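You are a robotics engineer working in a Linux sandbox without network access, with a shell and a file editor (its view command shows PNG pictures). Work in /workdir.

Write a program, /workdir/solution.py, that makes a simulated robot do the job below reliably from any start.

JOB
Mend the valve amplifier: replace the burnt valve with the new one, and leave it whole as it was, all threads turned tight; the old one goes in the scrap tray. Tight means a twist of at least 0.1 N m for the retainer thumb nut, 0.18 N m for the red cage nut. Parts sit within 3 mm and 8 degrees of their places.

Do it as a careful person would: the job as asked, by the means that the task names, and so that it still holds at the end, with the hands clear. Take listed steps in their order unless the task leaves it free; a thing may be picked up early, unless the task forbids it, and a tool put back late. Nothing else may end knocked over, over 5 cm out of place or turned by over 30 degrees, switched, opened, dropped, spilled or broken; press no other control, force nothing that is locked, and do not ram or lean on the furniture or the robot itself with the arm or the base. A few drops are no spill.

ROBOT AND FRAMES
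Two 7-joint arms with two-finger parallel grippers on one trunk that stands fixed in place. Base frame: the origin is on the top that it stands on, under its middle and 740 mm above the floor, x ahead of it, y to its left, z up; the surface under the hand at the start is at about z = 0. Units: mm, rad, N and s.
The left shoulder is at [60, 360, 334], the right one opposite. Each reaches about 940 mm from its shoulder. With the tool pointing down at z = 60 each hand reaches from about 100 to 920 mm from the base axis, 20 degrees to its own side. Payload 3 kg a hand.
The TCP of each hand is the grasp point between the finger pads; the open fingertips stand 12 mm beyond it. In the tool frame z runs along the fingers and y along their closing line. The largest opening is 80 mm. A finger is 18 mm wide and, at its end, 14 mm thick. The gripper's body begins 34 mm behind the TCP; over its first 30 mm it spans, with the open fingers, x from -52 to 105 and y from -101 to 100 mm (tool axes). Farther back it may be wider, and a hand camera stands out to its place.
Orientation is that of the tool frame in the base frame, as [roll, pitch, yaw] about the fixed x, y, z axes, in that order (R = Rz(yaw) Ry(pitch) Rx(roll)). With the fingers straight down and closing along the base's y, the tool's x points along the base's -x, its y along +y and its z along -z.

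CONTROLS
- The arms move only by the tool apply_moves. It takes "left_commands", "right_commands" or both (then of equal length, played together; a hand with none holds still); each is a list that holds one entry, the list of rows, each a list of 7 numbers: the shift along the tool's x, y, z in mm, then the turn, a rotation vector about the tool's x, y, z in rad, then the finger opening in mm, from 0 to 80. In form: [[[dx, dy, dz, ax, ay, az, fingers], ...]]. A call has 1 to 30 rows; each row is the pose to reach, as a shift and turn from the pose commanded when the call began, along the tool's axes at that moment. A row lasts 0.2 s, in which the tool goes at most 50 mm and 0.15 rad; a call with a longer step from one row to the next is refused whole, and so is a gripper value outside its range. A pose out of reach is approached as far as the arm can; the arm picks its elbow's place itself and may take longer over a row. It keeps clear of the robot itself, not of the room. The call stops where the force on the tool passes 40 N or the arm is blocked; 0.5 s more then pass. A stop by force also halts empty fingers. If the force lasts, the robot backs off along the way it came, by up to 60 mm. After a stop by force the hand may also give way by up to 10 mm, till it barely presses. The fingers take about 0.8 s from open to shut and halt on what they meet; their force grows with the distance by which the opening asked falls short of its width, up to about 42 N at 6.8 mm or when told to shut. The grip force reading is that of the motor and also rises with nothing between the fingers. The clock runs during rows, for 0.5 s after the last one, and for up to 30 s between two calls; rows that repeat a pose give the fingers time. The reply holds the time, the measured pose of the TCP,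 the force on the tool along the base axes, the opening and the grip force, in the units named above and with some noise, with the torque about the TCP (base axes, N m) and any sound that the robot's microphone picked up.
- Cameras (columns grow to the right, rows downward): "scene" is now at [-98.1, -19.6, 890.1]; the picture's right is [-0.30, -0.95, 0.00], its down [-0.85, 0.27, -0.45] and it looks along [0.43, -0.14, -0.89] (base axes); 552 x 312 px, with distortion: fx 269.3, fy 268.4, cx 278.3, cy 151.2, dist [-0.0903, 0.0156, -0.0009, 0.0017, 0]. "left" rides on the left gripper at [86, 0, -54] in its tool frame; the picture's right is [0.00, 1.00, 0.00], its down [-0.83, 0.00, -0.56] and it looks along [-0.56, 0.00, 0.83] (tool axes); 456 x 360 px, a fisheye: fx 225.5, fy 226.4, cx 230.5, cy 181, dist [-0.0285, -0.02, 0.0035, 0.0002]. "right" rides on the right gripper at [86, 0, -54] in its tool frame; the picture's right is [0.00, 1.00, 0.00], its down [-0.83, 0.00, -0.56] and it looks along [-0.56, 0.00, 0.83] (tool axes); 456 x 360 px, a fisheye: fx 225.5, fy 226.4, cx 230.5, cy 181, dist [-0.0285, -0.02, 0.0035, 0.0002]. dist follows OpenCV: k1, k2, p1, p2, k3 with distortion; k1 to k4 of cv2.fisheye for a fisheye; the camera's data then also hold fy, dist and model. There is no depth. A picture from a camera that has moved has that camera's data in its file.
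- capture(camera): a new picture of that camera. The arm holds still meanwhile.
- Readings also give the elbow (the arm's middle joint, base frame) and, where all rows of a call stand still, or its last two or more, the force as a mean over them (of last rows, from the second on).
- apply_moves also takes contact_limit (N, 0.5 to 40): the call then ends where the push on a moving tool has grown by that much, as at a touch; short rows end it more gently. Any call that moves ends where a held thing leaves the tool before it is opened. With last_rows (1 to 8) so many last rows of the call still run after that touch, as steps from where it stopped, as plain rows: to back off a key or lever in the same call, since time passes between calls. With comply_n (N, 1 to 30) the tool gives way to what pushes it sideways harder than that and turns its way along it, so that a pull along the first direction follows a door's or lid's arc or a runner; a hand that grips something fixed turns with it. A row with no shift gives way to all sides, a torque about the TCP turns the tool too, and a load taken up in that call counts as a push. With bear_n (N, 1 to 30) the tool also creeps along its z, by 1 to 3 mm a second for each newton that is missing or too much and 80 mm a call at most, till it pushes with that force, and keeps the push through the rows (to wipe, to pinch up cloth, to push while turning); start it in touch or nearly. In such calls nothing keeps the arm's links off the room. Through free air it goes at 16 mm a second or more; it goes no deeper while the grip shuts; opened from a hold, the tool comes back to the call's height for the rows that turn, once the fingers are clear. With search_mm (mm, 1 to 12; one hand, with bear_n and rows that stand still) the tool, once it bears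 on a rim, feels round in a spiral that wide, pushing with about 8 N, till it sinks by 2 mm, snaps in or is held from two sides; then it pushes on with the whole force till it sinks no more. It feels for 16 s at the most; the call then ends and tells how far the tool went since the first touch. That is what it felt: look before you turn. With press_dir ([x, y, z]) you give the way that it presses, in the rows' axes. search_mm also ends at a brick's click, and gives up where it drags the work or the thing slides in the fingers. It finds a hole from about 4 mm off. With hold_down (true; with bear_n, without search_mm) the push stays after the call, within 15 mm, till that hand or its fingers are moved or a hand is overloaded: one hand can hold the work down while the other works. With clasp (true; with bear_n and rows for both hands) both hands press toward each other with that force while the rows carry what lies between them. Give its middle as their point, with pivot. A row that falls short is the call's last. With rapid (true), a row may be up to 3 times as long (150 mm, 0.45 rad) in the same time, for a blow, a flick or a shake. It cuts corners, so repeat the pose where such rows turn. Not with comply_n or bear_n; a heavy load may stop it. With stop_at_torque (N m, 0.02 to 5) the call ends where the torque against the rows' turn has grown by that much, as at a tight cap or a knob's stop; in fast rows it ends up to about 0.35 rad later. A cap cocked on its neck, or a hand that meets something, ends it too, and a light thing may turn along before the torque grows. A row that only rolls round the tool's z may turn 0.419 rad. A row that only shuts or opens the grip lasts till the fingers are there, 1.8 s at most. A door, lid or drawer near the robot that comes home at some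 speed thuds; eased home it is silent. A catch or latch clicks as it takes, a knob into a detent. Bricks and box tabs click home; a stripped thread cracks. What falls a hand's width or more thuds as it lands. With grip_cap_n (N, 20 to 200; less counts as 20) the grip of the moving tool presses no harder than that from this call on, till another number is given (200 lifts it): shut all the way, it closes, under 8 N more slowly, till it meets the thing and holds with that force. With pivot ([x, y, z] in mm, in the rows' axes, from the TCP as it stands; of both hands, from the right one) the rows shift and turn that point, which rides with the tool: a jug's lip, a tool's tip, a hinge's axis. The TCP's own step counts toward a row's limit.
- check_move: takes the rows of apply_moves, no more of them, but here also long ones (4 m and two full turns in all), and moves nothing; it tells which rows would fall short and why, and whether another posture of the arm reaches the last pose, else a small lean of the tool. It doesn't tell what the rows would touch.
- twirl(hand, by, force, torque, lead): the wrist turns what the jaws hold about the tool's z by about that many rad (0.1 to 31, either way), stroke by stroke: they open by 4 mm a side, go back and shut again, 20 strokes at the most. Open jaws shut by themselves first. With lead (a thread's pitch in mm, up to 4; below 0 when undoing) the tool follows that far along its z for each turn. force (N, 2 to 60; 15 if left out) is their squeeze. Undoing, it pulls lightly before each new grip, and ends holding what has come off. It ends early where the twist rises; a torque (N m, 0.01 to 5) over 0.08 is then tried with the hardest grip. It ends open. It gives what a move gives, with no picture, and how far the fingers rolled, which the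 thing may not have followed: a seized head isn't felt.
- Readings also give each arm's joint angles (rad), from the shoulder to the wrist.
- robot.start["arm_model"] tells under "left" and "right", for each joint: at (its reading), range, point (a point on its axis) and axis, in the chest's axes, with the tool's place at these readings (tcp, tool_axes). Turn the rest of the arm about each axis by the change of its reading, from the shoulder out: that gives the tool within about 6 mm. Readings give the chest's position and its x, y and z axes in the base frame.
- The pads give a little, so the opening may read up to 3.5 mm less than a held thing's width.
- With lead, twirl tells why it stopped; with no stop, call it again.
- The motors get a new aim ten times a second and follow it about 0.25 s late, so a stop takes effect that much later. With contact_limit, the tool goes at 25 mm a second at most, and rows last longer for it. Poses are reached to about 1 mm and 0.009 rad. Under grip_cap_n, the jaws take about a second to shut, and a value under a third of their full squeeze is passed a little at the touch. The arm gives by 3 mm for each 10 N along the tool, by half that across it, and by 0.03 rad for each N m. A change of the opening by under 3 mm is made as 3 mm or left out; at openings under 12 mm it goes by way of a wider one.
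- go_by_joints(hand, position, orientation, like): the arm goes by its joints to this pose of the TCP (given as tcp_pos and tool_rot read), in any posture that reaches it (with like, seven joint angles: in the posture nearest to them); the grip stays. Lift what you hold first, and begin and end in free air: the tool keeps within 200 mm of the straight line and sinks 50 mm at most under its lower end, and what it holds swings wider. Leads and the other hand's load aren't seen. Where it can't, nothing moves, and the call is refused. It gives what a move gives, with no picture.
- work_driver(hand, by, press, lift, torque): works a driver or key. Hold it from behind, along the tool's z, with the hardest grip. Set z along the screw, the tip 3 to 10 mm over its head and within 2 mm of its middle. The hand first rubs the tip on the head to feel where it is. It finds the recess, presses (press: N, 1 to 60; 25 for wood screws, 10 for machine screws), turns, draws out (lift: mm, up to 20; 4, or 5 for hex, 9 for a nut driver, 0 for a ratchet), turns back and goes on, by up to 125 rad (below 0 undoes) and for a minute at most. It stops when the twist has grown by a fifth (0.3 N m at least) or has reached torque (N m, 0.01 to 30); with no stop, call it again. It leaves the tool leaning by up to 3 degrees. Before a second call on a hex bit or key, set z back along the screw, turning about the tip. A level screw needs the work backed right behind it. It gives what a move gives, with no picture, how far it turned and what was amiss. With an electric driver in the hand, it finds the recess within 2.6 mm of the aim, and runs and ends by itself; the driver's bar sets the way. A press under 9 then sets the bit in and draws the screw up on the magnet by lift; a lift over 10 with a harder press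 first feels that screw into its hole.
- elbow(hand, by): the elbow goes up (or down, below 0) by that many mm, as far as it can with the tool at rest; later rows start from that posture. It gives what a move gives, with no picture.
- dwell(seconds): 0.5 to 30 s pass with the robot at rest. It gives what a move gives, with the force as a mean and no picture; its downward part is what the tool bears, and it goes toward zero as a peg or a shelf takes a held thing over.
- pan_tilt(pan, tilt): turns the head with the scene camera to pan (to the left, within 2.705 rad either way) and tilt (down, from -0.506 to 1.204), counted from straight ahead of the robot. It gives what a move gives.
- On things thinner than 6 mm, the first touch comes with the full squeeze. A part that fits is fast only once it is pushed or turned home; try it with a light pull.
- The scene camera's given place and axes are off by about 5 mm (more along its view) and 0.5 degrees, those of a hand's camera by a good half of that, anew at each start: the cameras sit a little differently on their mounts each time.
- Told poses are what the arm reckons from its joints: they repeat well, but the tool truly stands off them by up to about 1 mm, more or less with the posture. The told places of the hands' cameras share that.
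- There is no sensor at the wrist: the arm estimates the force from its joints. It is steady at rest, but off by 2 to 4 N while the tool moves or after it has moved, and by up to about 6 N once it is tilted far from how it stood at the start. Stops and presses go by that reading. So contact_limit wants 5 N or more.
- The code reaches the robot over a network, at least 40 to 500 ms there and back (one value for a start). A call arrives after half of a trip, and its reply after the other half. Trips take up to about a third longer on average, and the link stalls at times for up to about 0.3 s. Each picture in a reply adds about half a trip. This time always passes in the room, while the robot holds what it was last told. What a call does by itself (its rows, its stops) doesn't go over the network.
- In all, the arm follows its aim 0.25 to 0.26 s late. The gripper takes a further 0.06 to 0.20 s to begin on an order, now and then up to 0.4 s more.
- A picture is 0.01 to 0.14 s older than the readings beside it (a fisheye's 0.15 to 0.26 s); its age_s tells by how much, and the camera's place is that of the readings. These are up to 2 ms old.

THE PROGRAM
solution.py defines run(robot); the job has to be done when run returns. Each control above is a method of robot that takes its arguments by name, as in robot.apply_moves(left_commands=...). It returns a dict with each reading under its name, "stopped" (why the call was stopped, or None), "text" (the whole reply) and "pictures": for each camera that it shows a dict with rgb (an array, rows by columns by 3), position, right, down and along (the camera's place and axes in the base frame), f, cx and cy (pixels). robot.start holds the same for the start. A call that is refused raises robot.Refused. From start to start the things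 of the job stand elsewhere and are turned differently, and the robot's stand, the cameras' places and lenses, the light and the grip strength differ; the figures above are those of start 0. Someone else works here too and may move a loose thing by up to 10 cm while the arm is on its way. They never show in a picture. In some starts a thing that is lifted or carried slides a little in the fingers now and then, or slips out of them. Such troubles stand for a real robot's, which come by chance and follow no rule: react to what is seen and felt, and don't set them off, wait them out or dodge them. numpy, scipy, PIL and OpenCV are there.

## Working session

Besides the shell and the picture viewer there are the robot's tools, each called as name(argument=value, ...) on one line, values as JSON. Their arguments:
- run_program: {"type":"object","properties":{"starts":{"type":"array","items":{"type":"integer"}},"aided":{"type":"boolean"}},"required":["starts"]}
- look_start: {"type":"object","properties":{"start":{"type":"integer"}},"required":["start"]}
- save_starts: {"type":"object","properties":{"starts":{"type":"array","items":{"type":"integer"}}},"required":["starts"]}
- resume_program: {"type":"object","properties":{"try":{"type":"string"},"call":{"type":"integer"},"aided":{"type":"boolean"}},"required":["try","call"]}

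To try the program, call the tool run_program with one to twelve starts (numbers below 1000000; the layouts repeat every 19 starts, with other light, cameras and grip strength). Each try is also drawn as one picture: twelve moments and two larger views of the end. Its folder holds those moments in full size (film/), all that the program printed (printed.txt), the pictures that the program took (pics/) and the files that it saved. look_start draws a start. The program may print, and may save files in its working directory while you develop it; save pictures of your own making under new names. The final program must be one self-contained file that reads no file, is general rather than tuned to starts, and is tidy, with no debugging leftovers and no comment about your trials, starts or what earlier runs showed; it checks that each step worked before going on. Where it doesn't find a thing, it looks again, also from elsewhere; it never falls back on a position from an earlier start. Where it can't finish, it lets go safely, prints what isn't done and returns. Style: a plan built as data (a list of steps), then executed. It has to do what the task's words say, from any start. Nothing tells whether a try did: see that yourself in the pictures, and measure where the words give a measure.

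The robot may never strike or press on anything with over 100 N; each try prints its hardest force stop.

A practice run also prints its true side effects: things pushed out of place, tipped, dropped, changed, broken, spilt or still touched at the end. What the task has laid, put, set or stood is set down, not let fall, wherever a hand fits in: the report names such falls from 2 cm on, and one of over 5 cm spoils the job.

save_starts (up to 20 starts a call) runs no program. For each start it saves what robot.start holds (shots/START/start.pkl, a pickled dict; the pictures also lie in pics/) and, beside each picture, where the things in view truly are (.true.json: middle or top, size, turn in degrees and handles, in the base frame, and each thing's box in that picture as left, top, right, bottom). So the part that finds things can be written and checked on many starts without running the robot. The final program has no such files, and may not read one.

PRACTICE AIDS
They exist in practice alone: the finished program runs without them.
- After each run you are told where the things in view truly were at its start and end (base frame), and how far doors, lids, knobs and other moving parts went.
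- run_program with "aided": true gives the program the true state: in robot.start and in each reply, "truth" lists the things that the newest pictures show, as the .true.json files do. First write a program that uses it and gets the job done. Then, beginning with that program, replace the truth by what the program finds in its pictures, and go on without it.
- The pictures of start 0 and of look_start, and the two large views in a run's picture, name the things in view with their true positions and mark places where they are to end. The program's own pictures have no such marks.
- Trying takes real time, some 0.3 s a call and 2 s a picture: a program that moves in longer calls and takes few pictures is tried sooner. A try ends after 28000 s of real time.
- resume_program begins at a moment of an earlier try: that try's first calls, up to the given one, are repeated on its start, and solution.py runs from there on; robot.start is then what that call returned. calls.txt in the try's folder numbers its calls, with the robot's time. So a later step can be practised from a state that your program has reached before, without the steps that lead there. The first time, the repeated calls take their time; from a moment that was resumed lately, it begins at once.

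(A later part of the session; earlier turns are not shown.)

```bash
cd /workdir; cat src/b_vis.py src/c_room.py
```

```text
# ---------------------------------------------------------------- pictures

class View:
    """A picture with its camera. The mount is a small shift and turn of the camera in its own axes."""

    def __init__(self, picture, mount=np.zeros(6)):
        self.picture = picture
        self.rgb = picture["rgb"].astype(np.float32)
        told = np.array([picture["right"], picture["down"], picture["along"]], float).T
        told = Rotation.from_matrix(told).as_matrix()
        self.eye = np.array(picture["position"], float) + told @ mount[:3]
        self.axes = told @ turn(mount[3:])
        self.focal = vec(picture["f"], picture["fy"])
        self.centre = vec(picture["cx"], picture["cy"])

    def project(self, points):
        """Pixels of points; those outside the lens's field get a pixel outside the picture."""
        seen = (np.asarray(points, float) - self.eye) @ self.axes
        k = self.picture["dist"]
        off_axis = np.hypot(seen[..., 0], seen[..., 1]) + 1e-9
        angle = np.arctan2(off_axis, seen[..., 2])
        if self.picture["model"] == "fisheye":
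            bent = angle * np.polyval([k[3], k[2], k[1], k[0], 1], angle ** 2)
        else:
            bent = np.tan(angle) * np.polyval([k[4], k[1], k[0], 1], np.tan(angle) ** 2)
        pixels = seen[..., :2] * (bent / off_axis)[..., None] * self.focal + self.centre
        return np.where((angle < 1.0)[..., None], pixels, -100.0)

    def sees(self, points):
        """Whether points lie within the picture; of a hand's camera, in the part clear of the fingers."""
        height, width = self.rgb.shape[:2]
        pixels = self.project(points)
        bottom = 0.65 * height if self.picture["model"] == "fisheye" else height
        return ((pixels > 2) & (pixels < vec(width, bottom) - 2)).all(-1)

    def sample(self, points):
        """Colours at a grid of points, black where they are out of sight."""
        pixels = self.project(points).astype(np.float32)
        return np.clip(cv2.remap(self.rgb, pixels[..., 0], pixels[..., 1], cv2.INTER_CUBIC), 0, 255)


class Chart:
    """A view laid flat on the level plane through a point: rows run along y, columns along x."""

    def __init__(self, view, middle, reach, cell):
        self.middle, self.cell, self.half = np.array(middle, float), cell, round(reach / cell)
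        steps = np.arange(-self.half, self.half + 1) * cell
        self.points = self.middle + np.stack([*np.meshgrid(steps, steps), np.zeros((steps.size,) * 2)], -1)
        self.rgb = view.sample(self.points)
        self.seen = view.sees(self.points)

    def blur(self, layer, sigma):
        """A mean over the surroundings that leaves out what is out of sight."""
        weight = self.seen.astype(np.float32)
        return blur(layer * weight, sigma / self.cell) / np.maximum(blur(weight, sigma / self.cell), 0.05)

    def point(self, column, row):
        return self.middle + vec(column - self.half, row - self.half, 0) * self.cell

    def lookup(self, layer, points):
        cells = ((points - self.middle)[..., :2] / self.cell + self.half).astype(np.float32)
        cells = cells.reshape(1, -1, 2) if cells.ndim < 3 else cells
        values = cv2.remap(layer, cells[..., 0], cells[..., 1], cv2.INTER_LINEAR, borderMode=cv2.BORDER_REPLICATE)
        return values.reshape(points.shape[:-1])


def redness(rgb):
    red, green, blue = np.moveaxis(rgb, -1, 0)
    return (red - green - 1.5 * np.abs(green - blue)) / (red + 25)


def yellowness(rgb):
    red, green, blue = np.moveaxis(rgb, -1, 0)
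    return (np.minimum(red, 1.35 * green) - blue) / (red + 25)


def blur(image, sigma):
    return cv2.GaussianBlur(image, (0, 0), sigma)


def edge_field(rgb, sigma):
    """Edges as doubled-angle vectors, whose length levels off at 1 for a clear edge."""
    smooth = blur(np.log(rgb + 30), sigma)
    gx, gy = (cv2.Sobel(smooth, cv2.CV_32F, *order) * sigma / 8 for order in ((1, 0), (0, 1)))
    strength = (gx * gx + gy * gy).sum(-1)
    field = np.stack([(gx * gx - gy * gy).sum(-1), (2 * gx * gy).sum(-1)], -1)
    return field / (np.sqrt(strength + 1e-9) * (np.sqrt(strength) + 0.08))[..., None]


def circle(radius, x=0.0, y=0.0, span=math.pi):
    """An outline: rows of x, y and the direction across the edge, about a millimetre apart."""
    angles = np.linspace(-span, span, max(24, round(2 * span * radius)), endpoint=False)
    return np.column_stack([x + radius * np.cos(angles), y + radius * np.sin(angles), angles])


def lengthwise(start, end, *offsets):
    return np.array([(x, sign * y, math.pi / 2) for x in np.arange(start, end + 0.1)
                     for y in offsets for sign in (-1, 1)])


def crosswise(reach, *places):
    return np.array([(x, y, 0.0) for x in places for y in np.arange(-reach, reach + 0.1)])


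def placed(outline, x, y, yaw):
    """The outline's points in the plane and the doubled-angle vectors of its edges."""
    points = np.column_stack([outline[:, :2], np.zeros(len(outline))]) @ turn(UP * yaw).T + vec(x, y, 0)
    across = 2 * (outline[:, 2] + yaw)
    return points, np.column_stack([np.cos(across), np.sin(across)])


def match_outline(view, outline, around, reach, yaws, cell, likely=None):
    """The place and yaw at which a level outline lies best on the picture's edges, and how well (to 1)."""
    size = np.linalg.norm(outline[:, :2], axis=1).max()
    chart = Chart(view, around, reach + size + 4 * cell, cell)
    field = edge_field(chart.rgb, 1.5)
    half = math.ceil(size / cell) + 1
    bonus = 0.0 if likely is None else likely(chart)[half:-half, half:-half]
    best = (-np.inf, None)
    for yaw in yaws:
        points, edges = placed(outline, 0, 0, yaw)
        xs, ys = (np.round(points[:, :2] / cell).astype(int) + half).T
        stamp = np.zeros((2 * half + 1, 2 * half + 1, 2), np.float32)
        np.add.at(stamp, (ys, xs), edges / len(edges))
        _, score, _, (column, row) = cv2.minMaxLoc(cv2.matchTemplate(field, stamp, cv2.TM_CCORR) + bonus)
        if score > best[0]:
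            best = score, vec(*chart.point(column + half, row + half)[:2], yaw * size)
    layers = cv2.split(field)

    def misfit(pose):
        points, edges = placed(outline, pose[0], pose[1], pose[2] / size)
        return -np.mean(sum(chart.lookup(layer, points) * edge for layer, edge in zip(layers, edges.T)))

    fit = minimize(misfit, best[1], method="Nelder-Mead",
                   options={"initial_simplex": best[1] + cell * np.eye(4, 3), "xatol": 0.03})
    return level(fit.x, around[2]), fit.x[2] / size, -fit.fun


def peaks(chart, response, spacing, count):
    """The points of a chart's highest peaks, the highest first."""
    size = 2 * round(spacing / chart.cell) + 1
    tops = response == cv2.dilate(response, np.ones((size, size), np.uint8))
    return chart.points[tops][np.argsort(-response[tops])[:count]]


def blobs(chart, mask):
    """The points of each connected patch of a mask, the largest first."""
    count, labels = cv2.connectedComponents(mask.astype(np.uint8))
    sizes = np.bincount(labels.ravel())
    return [chart.points[labels == label] for label in sorted(range(1, count), key=lambda n: -sizes[n])[:12]]


def fit_disc(view, guess, radius, colour):
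    """The middle of a round top, from its far rim, where its colour gives way to the background."""
    middle, radii = np.array(guess, float), np.linspace(radius - 3.5, radius + 3.5, 36)
    for _ in range(4):
        angles = angle_of(middle - view.eye) + np.linspace(-1.6, 1.6, 48)
        spokes = np.column_stack([np.cos(angles), np.sin(angles), 0 * angles])
        tint = view.sample(middle + spokes[:, None] * radii[None, :, None]) @ colour
        inside, outside = tint[:, :6].mean(1, keepdims=True), tint[:, -6:].mean(1, keepdims=True)
        share = np.clip((tint - outside) / np.maximum(inside - outside, 5), 0, 1).mean(1)
        rim = (middle + spokes * (radii[0] + 7 * share)[:, None])[:, :2]
        fit = least_squares(lambda xy: np.linalg.norm(rim - xy, axis=1) - radius, middle[:2],
                            loss="cauchy", f_scale=0.25)
        middle = level(fit.x, middle[2])
    sound = (np.abs(fit.fun) < 0.7) & (inside - outside > 12).ravel()
    return middle, sound.mean()


# ---------------------------------------------------------------- room for the hand

def solid(x_range, y_range, top):
    """Points on the sides and the top of a block that stands on the table."""
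    xs, ys = (np.linspace(*span, 2 + int((span[1] - span[0]) / 8)) for span in (x_range, y_range))
    points = np.stack(np.meshgrid(xs, ys, np.linspace(2, top, 2 + int(top / 12))), -1).reshape(-1, 3)
    return points[np.isin(points[:, 0], x_range) | np.isin(points[:, 1], y_range) | (points[:, 2] == top)]


def columns(points, top, lean=np.zeros(3)):
    """Points on upright or leaning lines that rise from the table at the given places."""
    heights = np.linspace(2, top, 2 + int(top / 15))
    return (points * vec(1, 1, 0) + heights[:, None, None] * (UP + lean)).reshape(-1, 3)


def hand_blocks(opening):
    """The hand in its own axes: x from, x to, |y| from, |y| to, and how far along z each part reaches."""
    half = opening / 2
    return np.array([(-10.5, 10.5, half, half + 14, TIP), (-10.5, 10.5, half, half + 20, -8),
                     (-12, 12, half, half + 26, -15), (-21, 21, 0, 102, -34), (-52, 0, 0, 22, -38),
                     (72, 115, 0, 16, -45), (0, 72, 0, 16, -58), (-50, 50, 0, 50, -105),
                     (-30, 30, 0, 92, -108), (-70, 70, 0, 70, -200), (-70, 70, 0, 70, -340)])


def plate(x_from, x_to, y_from, y_to, z):
    """Points on a rectangle across the tool's z and on its mirror image."""
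    xs, ys = (np.linspace(low, high, 2 + int((high - low) / 30)) for low, high in ((x_from, x_to), (y_from, y_to)))
    return np.array([(x, sign * y, z) for x in xs for y in ys for sign in (1, -1)])


def hand_points(opening):
    return np.vstack([plate(*block) for block in hand_blocks(opening)])


def clearance(position, axes, opening, obstacles):
    """The least gap between the obstacles' points and the hand on its way in along the fingers."""
    x, y, z = ((obstacles - position) @ axes).T
    y, blocks = np.abs(y), hand_blocks(opening)[:, :, None]
    gaps = np.stack([np.maximum(blocks[:, 0] - x, x - blocks[:, 1]),
                     np.maximum(blocks[:, 2] - y, y - blocks[:, 3]), z - blocks[:, 4]])
    return np.linalg.norm(np.maximum(gaps, 0), axis=0).min(initial=50.0)


class Terrain:
    """The heights of what stands on the table, on a grid of centimetres and widened by three of them."""

    def __init__(self, points):
        heights = np.full((240, 240), 30, np.float32)
        np.maximum.at(heights, self.cells(points), points[:, 2])
        self.heights = cv2.dilate(heights, cv2.getStructuringElement(cv2.MORPH_ELLIPSE, (7, 7)))

    @staticmethod
    def cells(points):
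        return tuple(np.clip(np.round(points[:, :2] / 10).astype(int) + 120, 0, 239).T)

    def floor(self, shape, position, axes):
        """The least height of the TCP at which a shape that rides with the tool passes well above it all."""
        offsets = shape @ axes.T
        return (self.heights[self.cells(position + offsets)] - offsets[:, 2]).max() + 18
```

```bash
cd /workdir; cat src/d_things.py
```

```text
# ---------------------------------------------------------------- the things of the job

# The amplifier's frame: under the post, x toward its back, y to its left.
CHASSIS = np.vstack([solid(*block) for block in (
    ((-43, 130), (-126, 121), 52), ((-57, -43), (-6, 16), 44), ((-57, -43), (49, 71), 44),      # box, knobs
    ((-4, 4), (-4, 4), 174), ((-4, 4), (-38, -30), 152), ((-4, 4), (-100, -92), 152),           # post, studs
    ((-12, 12), (28, 90), 110), ((66, 124), (-88, -27), 104), ((66, 126), (27, 103), 112))])    # cans, coils
CLOSED_CAGE = solid((-28, 28), (-113, 113), 162)
SOCKET, SOCKET_TOP, SOCKET_GRIP = -65.0, 54.0, 122.0

# A valve, along its axis from the tips of its pins.
VALVE_MIDDLE, BASE_GRIP, TOP_GRIP = 42.5, 22.0, 69.0
GLASS, BASE, RIB = 28.0, 31.5, 17.0
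VALVE_OUTLINE = np.vstack([lengthwise(-29, -8, 16, 16), lengthwise(-4, 28, 14.5), lengthwise(-41, -33, 2, 5, 8),
                           crosswise(14, -30, -4, 28), circle(14.5, 28, span=1.5)])


@dataclass(eq=False)
class Part:
    """A piece that comes off the amplifier and goes back. Heights are those of the TCP that holds it."""

    name: str
    seat: float             # its place, to the left of the post
    seated: float           # the height there
    standing: float         # the height when it stands on the table
    top: float              # its top, counted from the TCP
    size: tuple             # its length and the width that the fingers take
    gap: float              # the opening that passes it
    squeeze: float
    parking: tuple          # a handy place on the table, in the amplifier's frame, and the hand's yaw there

    def __post_init__(self):
        self.lying = None   # (position, the yaw of a hand that takes it) while it is off the amplifier

    @property
    def height(self):
        return self.standing + self.top

    @property
    def underside(self):
        return plate(-self.size[0] / 2, self.size[0] / 2, 0, self.size[1] / 2, self.standing)

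    def body(self, position, yaw):
        length, width = vec(*self.size) / 2
        return solid((-length, length), (-width, width), self.height) @ turn(UP * yaw).T + level(position, 0)


@dataclass(eq=False)
class Cover(Part):
    outline: np.ndarray
    least_score: float

    def sightings(self, view, around, reach, yaw, doubt):
        yaws = yaw + np.linspace(-doubt, doubt, 1 + 2 * math.ceil(doubt / rad(2)))
        position, yaw, score = match_outline(view, self.outline, around, reach, yaws, 0.6 if reach < 40 else 1.2)
        return [(position, yaw)] if score > self.least_score else []

    def hand_yaws(self, yaw):
        return [yaw, yaw + math.pi]


@dataclass(eq=False)
class Nut(Part):
    radius: float
    tint: object            # a function that tells how much a colour is like the nut's
    colour: np.ndarray
    pitch: float
    tight: float            # the twist that is asked for
    lowest: float = 0.0     # the height that keeps the turning fingers off what lies below
    sweep: tuple = None     # the hand's yaws that keep them off the post

    def __post_init__(self):
        super().__post_init__()
        self.undone = 0.0   # how far it has been turned out

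    @property
    def on_thread(self):
        return self.seated + self.pitch * max(0, self.undone) / TURN

    def sightings(self, view, around, reach, yaw=0.0, doubt=None):
        chart = Chart(view, around, reach + 2 * self.radius, 0.6 if reach < 40 else 1.2)
        tint = self.tint(chart.rgb)
        core = blur(tint, 0.5 * self.radius / chart.cell)
        found = []
        for guess in peaks(chart, core - blur(tint, 1.5 * self.radius / chart.cell), self.radius, 5):
            if apart(guess, around) < reach + self.radius and chart.lookup(core, guess[None])[0] > 0.27:
                side_in_view = self.height * level(guess - view.eye, 0) / (view.eye - guess)[2]
                middle, sound = fit_disc(view, guess + 0.4 * side_in_view, self.radius, self.colour)
                if sound > 0.6:
                    found.append((middle, yaw))
        return sorted(found, key=lambda sighting: apart(sighting[0], around))

    def hand_yaws(self, yaw):
        return [yaw + rad(angle) for angle in (0, 30, -30, 60, -60, 90, -90, 180)]


@dataclass(eq=False)
class Valve:
    name: str
    lying: tuple = None     # (its middle, the heading from pins to top) while it is loose

    def frame(self):
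        """The tips of its pins as it lies, and its axes: along it, across it and down."""
        middle, angle = self.lying
        axes = turn(UP * angle) @ np.diag([1.0, -1.0, -1.0]) @ turn(vec(0, -0.04, 0))
        return middle - VALVE_MIDDLE * axes[:, 0], axes


@dataclass
class SideGrip:
    """A way to take a lying valve: that far along it, the TCP that far short of its axis."""

    along: float
    side: int               # 1: the camera toward the valve's top
    pitch: float            # the fingers slant toward the pins
    lean: float             # the hand leans round the valve's axis
    short: float = 0.0

    @property
    def gap(self):
        return 36 if self.along > VALVE_MIDDLE else 40

    @property
    def chord(self):
        """The valve's width where the fingertips end."""
        radius = (GLASS if self.along > VALVE_MIDDLE else BASE) / 2
        above_axis = self.short - TIP * math.cos(self.pitch) - 6 * abs(math.sin(self.pitch))
        return 2 * math.sqrt(radius ** 2 - max(0, above_axis) ** 2)

    def pose(self, pins, axes):
        axes = axes @ turn(vec(self.lean, 0, 0))
        return (pins + axes @ vec(self.along, 0, -self.short),
                axes @ turn(vec(0, -self.pitch, 0)) @ np.diag([self.side, self.side, 1]))


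def side_grips(valve, obstacles, places, shorts, least_gap):
    """The grips on a lying valve that leave the hand room, the handiest first."""
    frame, rated = valve.frame(), []
    for along, side, pitch, lean, short in itertools.product(
            places, (1, -1), (0, 15, -15, 30), (0, 8, -8, 15, -15, 22, -22), shorts):
        grip = SideGrip(along, side, rad(pitch), rad(lean), short)
        position, axes = grip.pose(*frame)
        grip.short += max(0, 1.5 - position[2] - (hand_points(grip.gap) @ axes[2]).min()) / math.cos(grip.lean)
        if grip.short <= max(8, short):
            gap = clearance(*grip.pose(*frame), grip.gap, obstacles)
            awkward = 0.1 * abs(lean) + 0.05 * abs(pitch) + 0.02 * abs(along - places[0]) + 0.3 * grip.short
            if gap >= least_gap:
                rated.append((min(gap, 8) - awkward, grip))
    return [grip for _, grip in sorted(rated, key=lambda pair: -pair[0])]


def ways_out(valve, pinch, obstacles):
    """Shifts along the table that bring a hemmed-in valve into the open, the best first."""
    pins, axes = valve.frame()
    low, rated = obstacles[obstacles[:, 2] < 30], []

    def valve_gap(shift):
        return off_line(low, pins + shift + 14 * axes[:, 0], pins + shift + 71 * axes[:, 0]).min(initial=50)

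    for angle, distance in itertools.product(np.arange(0, TURN, rad(22.5)), (25, 45, 70)):
        shift = distance * heading(valve.lying[1] + angle)
        stages = np.linspace(0, shift, 6)
        gaps = [valve_gap(stage) for stage in stages]
        if min(gaps) > min(gaps[0], 20) - 1 and all(
                clearance(*pinch.pose(pins + stage, axes), pinch.gap, obstacles) > 1 for stage in stages):
            room = max(clearance(*SideGrip(55, side, 0, 0).pose(pins + shift, axes), 36, obstacles)
                       for side in (1, -1))
            rated.append((min(room, 12) + 0.5 * min(gaps[1], 22) - 0.05 * distance, shift))
    return [shift for _, shift in sorted(rated, key=lambda pair: -pair[0])]


def make_parts():
    thumb_nut = dict(seated=153.5, standing=18.0, top=-4.5, size=(18, 17), gap=28, squeeze=HARDEST, radius=9.1,
                     tint=brassiness, colour=vec(0.5, 0.5, -1), pitch=0.8, tight=0.1, lowest=157.7)
    parts = [
        Cover("cage", 0, 145.0, 93.0, 16.0, (224, 54), 72, 25, (250, 490, rad(-90)), least_score=0.25,
              outline=np.vstack([lengthwise(-110, 110, 27), *[crosswise(25, -112, 112)] * 3, *[circle(3.3)] * 2])),
        Cover("retainer", SOCKET, 147.0, 13.0, -10.0, (82, 36), 48, 30, (110, 490, rad(-90)), least_score=0.46,
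              outline=np.vstack([lengthwise(-33, 33, 18), crosswise(10, -41, 41),
                                 circle(11.6), circle(3, -31), circle(3, 31)])),
        Nut("red cage nut", 0, 175.5, 14.8, 2.5, (28, 26.5), 38, 30, (130, 400, rad(-90)), radius=13.45,
            tint=redness, colour=vec(1, -0.5, -0.5), pitch=1.0, tight=0.18),
        Nut("outer thumb nut", -96, parking=(80, 400, rad(-90)), **thumb_nut),
        Nut("inner thumb nut", -34, parking=(30, 430, rad(-90)), sweep=(rad(-146), rad(-34)), **thumb_nut)]
    return {part.name: part for part in parts}


def brassiness(rgb):
    return yellowness(rgb) - 0.2


def red_spots(view):
    """Places in a wide picture that look like the red nut on top of the dark cage."""
    chart = Chart(view, vec(420, 0, 175), 480, 3.0)
    red, grey = redness(chart.rgb), np.log(chart.rgb.mean(-1) + 20)
    spots = blur(red, 2.5) - blur(np.maximum(red, 0), 8) - 0.15 * (chart.blur(grey, 30) - chart.blur(grey, 150))
    return peaks(chart, np.where(chart.seen & (blur(red, 2) > 0.05), spots, -1).astype(np.float32), 40, 3)


def calibrate(pictures, nut, guess):
    """How the camera truly sits on the hand, and where the nut is, from several views of the nut."""
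    mount, top = np.zeros(6), guess
    for _ in range(2):
        sighted = []
        for picture in pictures:
            view = View(picture, mount)
            for middle, _ in nut.sightings(view, top, 20)[:1]:
                mm_per_pixel = np.linalg.norm(middle - view.eye) / picture["f"]
                sighted.append((picture, view.project(middle), mm_per_pixel))
        if len(sighted) < len(pictures) - 2:
            raise Trouble("the red nut is not seen well enough")

        def misfit(x):
            misses = [(View(picture, x[:6]).project(level(x[6:], top[2])) - pixel) * scale
                      for picture, pixel, scale in sighted]
            return np.concatenate([x[:3] / 2.5, x[3:6] / 0.006, np.ravel(misses) / 0.15])

        fit = least_squares(misfit, [*mount, *top[:2]], x_scale=[1, 1, 1, 0.003, 0.003, 0.003, 1, 1],
                            loss="soft_l1", f_scale=2.5)
        mount, top = fit.x[:6], level(fit.x[6:], top[2])
    if np.median(np.abs(fit.fun[6:])) > 3:
        raise Trouble("the views of the red nut disagree")
    return mount, top


def find_tray(view, around, reach):
    """The middle of the yellow tray and the points of its rim."""
    chart = Chart(view, level(around, 30), reach + 90, 2.0)
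    for points in blobs(chart, chart.seen & (yellowness(blur(chart.rgb, 1)) > 0.55)):
        middle, sides, _ = box = cv2.minAreaRect(points[:, :2].astype(np.float32))
        if 100 < min(sides) < 135 and 120 < max(sides) < 155 and len(points) * 4 > 0.6 * np.prod(sides):
            corners = cv2.boxPoints(box)
            rim = np.linspace(corners, np.roll(corners, 1, 0), 18).reshape(-1, 2)
            return level(middle, 4), columns(np.column_stack([rim, np.zeros(len(rim))]), 31)
    return None


def find_valve(view, around, reach, shunned):
    """A valve that lies on the table, away from the shunned points: its middle, heading and score."""
    cell = 0.7 if reach < 40 else 1.4

    def likely(chart):
        grey = np.log(chart.rgb.mean(-1) + 20)
        dark = np.clip(chart.blur(grey, 45) - chart.blur(grey, 12), -0.3, 0.3)
        taken = np.zeros(grey.shape, np.uint8)
        for x, y in np.round((shunned - chart.middle)[:, :2] / cell + chart.half).astype(int):
            cv2.circle(taken, (int(x), int(y)), round(10 / cell), 1, -1)
        return (0.3 * dark - taken - (blur(chart.seen.astype(np.float32), 15 / cell) < 0.9)).astype(np.float32)

    return match_outline(view, VALVE_OUTLINE, level(around, 15), reach, np.arange(0, TURN, rad(6)), cell, likely)


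def find_mark(view, foot, reach):
    """The heading of the red rib on an upright valve's base, if it faces the camera within that angle."""
    sideways = np.linspace(-0.98, 0.98, 60)
    facing = angle_of(view.eye - foot)
    ring = RIB * np.array([heading(facing + angle) for angle in np.arcsin(sideways)])
    red = np.median(redness(view.sample(foot + ring + UP * np.arange(17, 31)[:, None, None])), axis=0)
    weight = np.maximum(red - 0.6 * red.max(), 1e-9)
    angle = math.asin(weight @ sideways / weight.sum())
    return facing + angle if red.max() > 0.12 and abs(angle) < reach else None


def against_mat(chart):
    """How much brighter and how much warmer than the mat each cell of a chart is."""
    logs = np.log(blur(chart.rgb, 0.7) + 15)
    bright, warm = logs.mean(-1), logs[..., 0] - logs[..., 2]
    mat = chart.seen & (warm < np.percentile(warm[chart.seen], 45))
    return bright - np.median(bright[mat]), warm - np.median(warm[mat])


def wooden_things(view, around):
    """Points on the blocks and boards that lie round a place. Things may stand on a board."""
    chart = Chart(view, level(around, 20), 170, 1.5)
    _, warm = against_mat(chart)
    wood = cv2.morphologyEx((chart.seen & (warm > 0.2)).astype(np.uint8), cv2.MORPH_OPEN, np.ones((7, 7), np.uint8))
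    rim = (wood > cv2.erode(wood, np.ones((3, 3), np.uint8))) & (np.indices(wood.shape).sum(0) % 2 == 0)
    sparse = (np.indices(wood.shape) % 6 == 0).all(0)
    boards = np.zeros_like(wood)
    for contour in cv2.findContours(wood, cv2.RETR_EXTERNAL, cv2.CHAIN_APPROX_SIMPLE)[0]:
        if max(cv2.minAreaRect(contour)[1]) * chart.cell > 130:
            cv2.fillConvexPoly(boards, cv2.convexHull(contour), 1)
    laden = cv2.erode(boards, cv2.getStructuringElement(cv2.MORPH_ELLIPSE, (25, 25))) > 0
    return np.vstack([columns(chart.points[rim | (wood > 0) & sparse], 21), columns(chart.points[laden & sparse], 49)])


def pale_things(view, around):
    """Places on the table where something pale stands, such as a leaflet."""
    chart = Chart(view, level(around, 0), 330, 3.0)
    bright, warm = against_mat(chart)
    pale = (chart.seen & (bright + 2 * np.minimum(warm, 0.08) > 0.42) & (warm < 0.3)).astype(np.uint8)
    pale = cv2.morphologyEx(pale, cv2.MORPH_OPEN, np.ones((3, 3), np.uint8))
    return chart.points[(pale > 0) & (np.indices(pale.shape) % 4 == 0).all(0)]


def free_room(view, around):
    """A chart of the table, and on it the distance to the nearest sharp edge or to what is out of sight."""
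    chart = Chart(view, level(around, 0), 260, 2.5)
    plain = chart.seen & (np.linalg.norm(edge_field(chart.rgb, 1.5), axis=-1) < 0.5)
    return chart, cv2.distanceTransform(plain.astype(np.uint8), cv2.DIST_L2, 3) * chart.cell
```

```bash
cd /workdir; cat src/e_bench.py
```

```text
# ---------------------------------------------------------------- looking and getting about

class Bench:
    """What is known of the bench, and the ways to look at it and to move over it."""

    RIGHT_REST = (vec(300, -600, 400), pointing_down(0), [-0.22, -0.79, -0.44, 2.53, -0.31, 1.36, -0.48])
    ELSEWHERE = [vec(0, 0, 0), vec(0, 130, 0), vec(0, -130, 0), vec(-110, 0, 0), vec(110, 0, 0)]

    def __init__(self, robot):
        self.robot = robot
        self.left, self.right = Hand(robot, "left"), Hand(robot, "right")
        self.parts = make_parts()
        self.burnt, self.new = Valve("burnt valve"), Valve("new valve")
        self.mount = np.zeros(6)
        self.post, self.yaw = None, 0.0
        self.tray, self.tray_rim = None, np.zeros((0, 3))
        self.leaflets = np.zeros((0, 3))
        self.table, self.room = None, None
        self.load = None            # the part or valve that is being carried
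        self.side_grip = None       # how the left hand holds a valve, unless from the top
        self.mishaps = 0

    def at(self, back, left, z=0.0):
        return self.post + turn(UP * self.yaw) @ vec(back, left, z)

    def amplifier(self):
        body = CHASSIS if self.parts["cage"].lying else np.vstack([CHASSIS, CLOSED_CAGE])
        return body @ turn(UP * self.yaw).T + self.post

    def obstacles(self, but=None):
        known = [self.leaflets, self.tray_rim] + ([] if self.post is None else [self.amplifier()])
        return np.vstack(known + [part.body(*part.lying) for part in self.parts.values()
                                  if part.lying and part is not but])

    def shape(self):
        """The left hand and its load, as points in the tool's axes."""
        if isinstance(self.load, Part):
            load = [self.load.underside]
        elif self.load:
            load = [plate(-60, 60, 0, 0, 45) if self.side_grip else plate(0, 0, 0, 0, TOP_GRIP)]
        else:
            load = []
        return np.vstack([hand_points(self.left.opening), *load])

    def floor(self):
        return functools.partial(Terrain(self.obstacles()).floor, self.shape())

    def off_wall(self, position, axes):
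        """Whether a pose keeps the hand and the wrist out of the unknown room behind the leaflet."""
        points = position + self.shape() @ axes.T
        return self.post is None or ((points - self.post) @ heading(self.yaw)).max() < 400

    def can_move(self, position, axes):
        return self.off_wall(position, axes) and self.left.reaches(self.left.route(position, axes, self.floor()))

    def move(self, position, axes):
        """Go to a pose over all that is in the way. A load goes round tall things if it can stay lower so."""
        floor = self.floor()
        routes = {bow: self.left.route(position, axes, floor, bow)
                  for bow in ((0, 0.12, -0.12, 0.24, -0.24) if self.load else (0,))}

        def cost(bow):
            points = np.array([point for point, _ in routes[bow]])
            return points[:, 2].mean() + 80 * abs(bow) + 2 * max(0, 270 - apart(points, SHOULDERS["left"]).min())

        self.left.follow(next(routes[bow] for bow in sorted(routes, key=cost)
                              if bow == 0 or self.left.reaches(routes[bow])))

    def view(self):
        return View(self.left.picture(), self.mount)

    def overlook(self, point, height, yaw=None):
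        """A view from straight above a point, the hand turned and raised as the room and its reach ask.
        After each mishap it prefers another side."""
        if yaw is None:
            far = apart(point, SHOULDERS["left"]) > 560
            yaw = self.left.bearing(point) - (rad(170) if far else 0)
        floor, poses = self.floor(), []
        for lift, swing in itertools.product((0, 60, 130, 220), np.roll((0, -45, 45, -90, 90, 180), -self.mishaps)):
            axes = pointing_down(yaw + rad(swing), rad(15))
            position = level(point, height + lift) - axes @ CAMERA
            if (self.left.can_turn_to(yaw + rad(swing), position) and position[2] > floor(position, axes)
                    and self.off_wall(position, axes)):
                poses.append((position, axes))
        for pose in poses[:10]:
            if self.can_move(*pose):
                self.move(*pose)
                break
        return self.view()

    def search(self, name, around, height, finder):
        """What the finder makes of the first view, from above a place or from beside it, that shows the thing."""
        for offset in self.ELSEWHERE:
            found = finder(self.overlook(around + offset, height), around + offset / 2)
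            if found:
                return found
        raise Trouble(f"the {name} is not found")

    def note_leaflets(self, view, around):
        """Whatever is pale behind the amplifier counts as a tall card that leans back."""
        feet = pale_things(view, around)
        behind = (feet - self.post) @ heading(self.yaw)
        feet = feet[(behind > 148) & (behind < 270)]
        self.leaflets = np.vstack([self.leaflets, columns(feet, 265, 0.33 * heading(self.yaw))])

    def likely_amplifiers(self):
        yield from red_spots(View(self.robot.start["pictures"]["scene"]))
        self.left.travel(vec(330, 560, 420), pointing_down(0), 400)
        for pan in (0.0, 0.5, -0.5):
            self.robot.pan_tilt(pan=pan, tilt=1.05)
            yield from red_spots(View(self.robot.capture(camera="scene")["pictures"]["scene"]))

    def sight_closed_amplifier(self, view, around, reach):
        """The red nut's top and the amplifier's yaw, if the view shows the nut on the cage."""
        nut, cage = self.parts["red cage nut"], self.parts["cage"]
        for top, _ in nut.sightings(view, level(around, nut.seated + nut.top), reach):
            for _, yaw in cage.sightings(view, level(top, cage.seated + cage.top), 6, rad(-90), rad(80)):
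                return top, yaw + rad(90)
        return None

    def find_amplifier(self):
        self.right.travel(*self.RIGHT_REST[:2])
        for guess in self.likely_amplifiers():
            first = self.overlook(guess, 410, 0.0)
            found = self.sight_closed_amplifier(first, guess, 60)
            if found:
                break
        else:
            raise Trouble("the amplifier is not found")
        top, self.yaw = found
        self.post = level(top, 0)
        low, high = self.left.yaw_range(top)
        pictures = [first.picture]
        for share, height, overhead in ((0.95, 300, True), (0.75, 215, False), (0.55, 300, True),
                                        (0.35, 400, True), (0.2, 215, False), (0.1, 300, True)):
            axes = pointing_down(low + share * (high - low), rad(15) * overhead)
            self.left.travel(level(top, height) - axes @ CAMERA * overhead, axes, 215)
            pictures.append(self.left.picture())
        self.mount, top = calibrate(pictures, self.parts["red cage nut"], top)
        self.post = level(top, 0)
        found = self.sight_closed_amplifier(View(first.picture, self.mount), top, 10)
        if not found:
            raise Trouble("the cage is not seen well enough")
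        self.yaw = found[1]

    def look_round(self):
        """Find the leaflet, the free room on the table and the scrap tray."""
        for side in (self.at(110, -250), self.at(140, 370)):
            view = self.overlook(side, 460)
            self.note_leaflets(view, side)
        self.table, self.room = free_room(view, self.at(150, 460))
        self.tray = self.at(30, 260)
        self.locate_tray()

    def free_spot(self, handy, size, part=None):
        """A free place on the table near a handy one, for a thing of that length and width, and its yaw."""
        yaw, others, choices = self.yaw + handy[2], self.obstacles(but=part), []
        spine = np.linspace(-0.5, 0.5, 9)[:, None] * (size[0] - size[1]) * heading(yaw)
        for shift in itertools.product(range(-90, 91, 15), repeat=2):
            spot = self.at(*np.add(handy[:2], shift))
            gap = min(self.table.lookup(self.room, spot + spine).min(),
                      off_line(others, spot + spine[0], spot + spine[-1]).min())
            cramped = max(0, 305 - apart(spot, SHOULDERS["left"])) + max(0, handy[0] + shift[0] - 270)
            choices.append((min(gap, 45) - 0.1 * np.hypot(*shift) - cramped, spot))
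        return max(choices, key=lambda choice: choice[0])[1], yaw

    def locate_tray(self):
        found = find_tray(self.overlook(self.tray, 380), self.tray, 100)
        self.tray, self.tray_rim = found or self.search(
            "scrap tray", self.tray, 500, lambda view, around: find_tray(view, around, 300))

    def centre_on(self, nut):
        """Look at a nut on its thread and set the amplifier's place by it. Returns the nut's top."""
        top = self.at(0, nut.seat, nut.on_thread + nut.top)
        view = self.overlook(top, top[2] + 140, self.yaw - rad(45))
        found = nut.sightings(view, top, 15) or self.search(
            nut.name, top, 360, lambda view, _: nut.sightings(view, top, 25))
        self.post = self.post + level(found[0][0] - top, 0)
        return found[0][0]

    def square_up(self):
        """Set the amplifier's place and yaw by the two thumb nuts."""
        outer, inner = self.parts["outer thumb nut"], self.parts["inner thumb nut"]
        middle = self.at(0, SOCKET, outer.seated + outer.top)

        def both(view, around):
            tops = [top for top, _ in outer.sightings(view, around, 110)]
            pairs = [pair for pair in itertools.permutations(tops, 2)
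                     if abs((pair[1] - pair[0]) @ heading(self.yaw + rad(90)) - (inner.seat - outer.seat)) < 4]
            return pairs and [outer.sightings(view, top, 8)[0][0] for top in pairs[0]]

        first, second = (both(self.overlook(middle, 295, self.yaw), middle)
                         or self.search("pair of thumb nuts", middle, 330, both))
        self.yaw = angle_of(second - first) - rad(90)
        self.post = level(first + second, 0) / 2 - SOCKET * heading(self.yaw + rad(90))

    def sight(self, part, view, around, reach, doubt):
        """A loose part's place in a view, leaving out its twin."""
        twins = [other.lying[0] for other in self.parts.values() if other is not part and other.lying]
        found = part.sightings(view, level(around, part.height), reach, part.lying[1], doubt)
        return [sighting for sighting in found if all(apart(sighting[0], twin) > 10 for twin in twins)]

    def locate(self, part):
        """Find a loose part again: from close above where it was, and if it is not there, from farther off."""
        for _ in range(3):
            position, yaw = part.lying
            view = self.overlook(position, part.height + 110 + 0.6 * part.size[0], yaw)
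            found = self.sight(part, view, position, 15, rad(8))
            if found:
                part.lying = found[0]
                return
            part.lying = self.search(part.name, position, part.height + 300,
                                     lambda view, around: self.sight(part, view, around, 140, rad(90)))[0]
        raise Trouble(f"the {part.name} is not seen well enough")

    def sight_valve(self, valve, view, around, reach):
        """The likeliest place of a lying valve in a view; the new one is not looked for in the scrap tray."""
        shunned = self.obstacles()
        shunned = shunned[shunned[:, 2] < 60]
        if valve is self.new:
            shunned = np.vstack([shunned, self.tray + solid((-50, 50), (-50, 50), 4)])
        return find_valve(view, around, reach, shunned)

    def valve_guesses(self, valve):
        """Where a loose valve was last, then what wide views from there and from round the amplifier show."""
        places = [self.at(20, -230), self.at(-100, -60), self.at(0, 230), self.at(-60, -400), self.at(200, 420)]
        if valve.lying:
            yield valve.lying[0]
            places.insert(0, valve.lying[0])
        for place in places:
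            middle, _, score = self.sight_valve(valve, self.overlook(place, 400), place, 190)
            if score > 0.3:
                yield middle

    def locate_valve(self, valve):
        """Find a loose valve from close above. Returns the points of all that stands near it."""
        for guess in self.valve_guesses(valve):
            view = self.overlook(guess, 230)
            middle, angle, score = self.sight_valve(valve, view, guess, 25)
            if score > 0.38:
                valve.lying = middle, angle
                near = np.vstack([self.obstacles(), wooden_things(view, middle)])
                return near[apart(near, middle) < 260]
        raise Trouble(f"the {valve.name} is not found")
```

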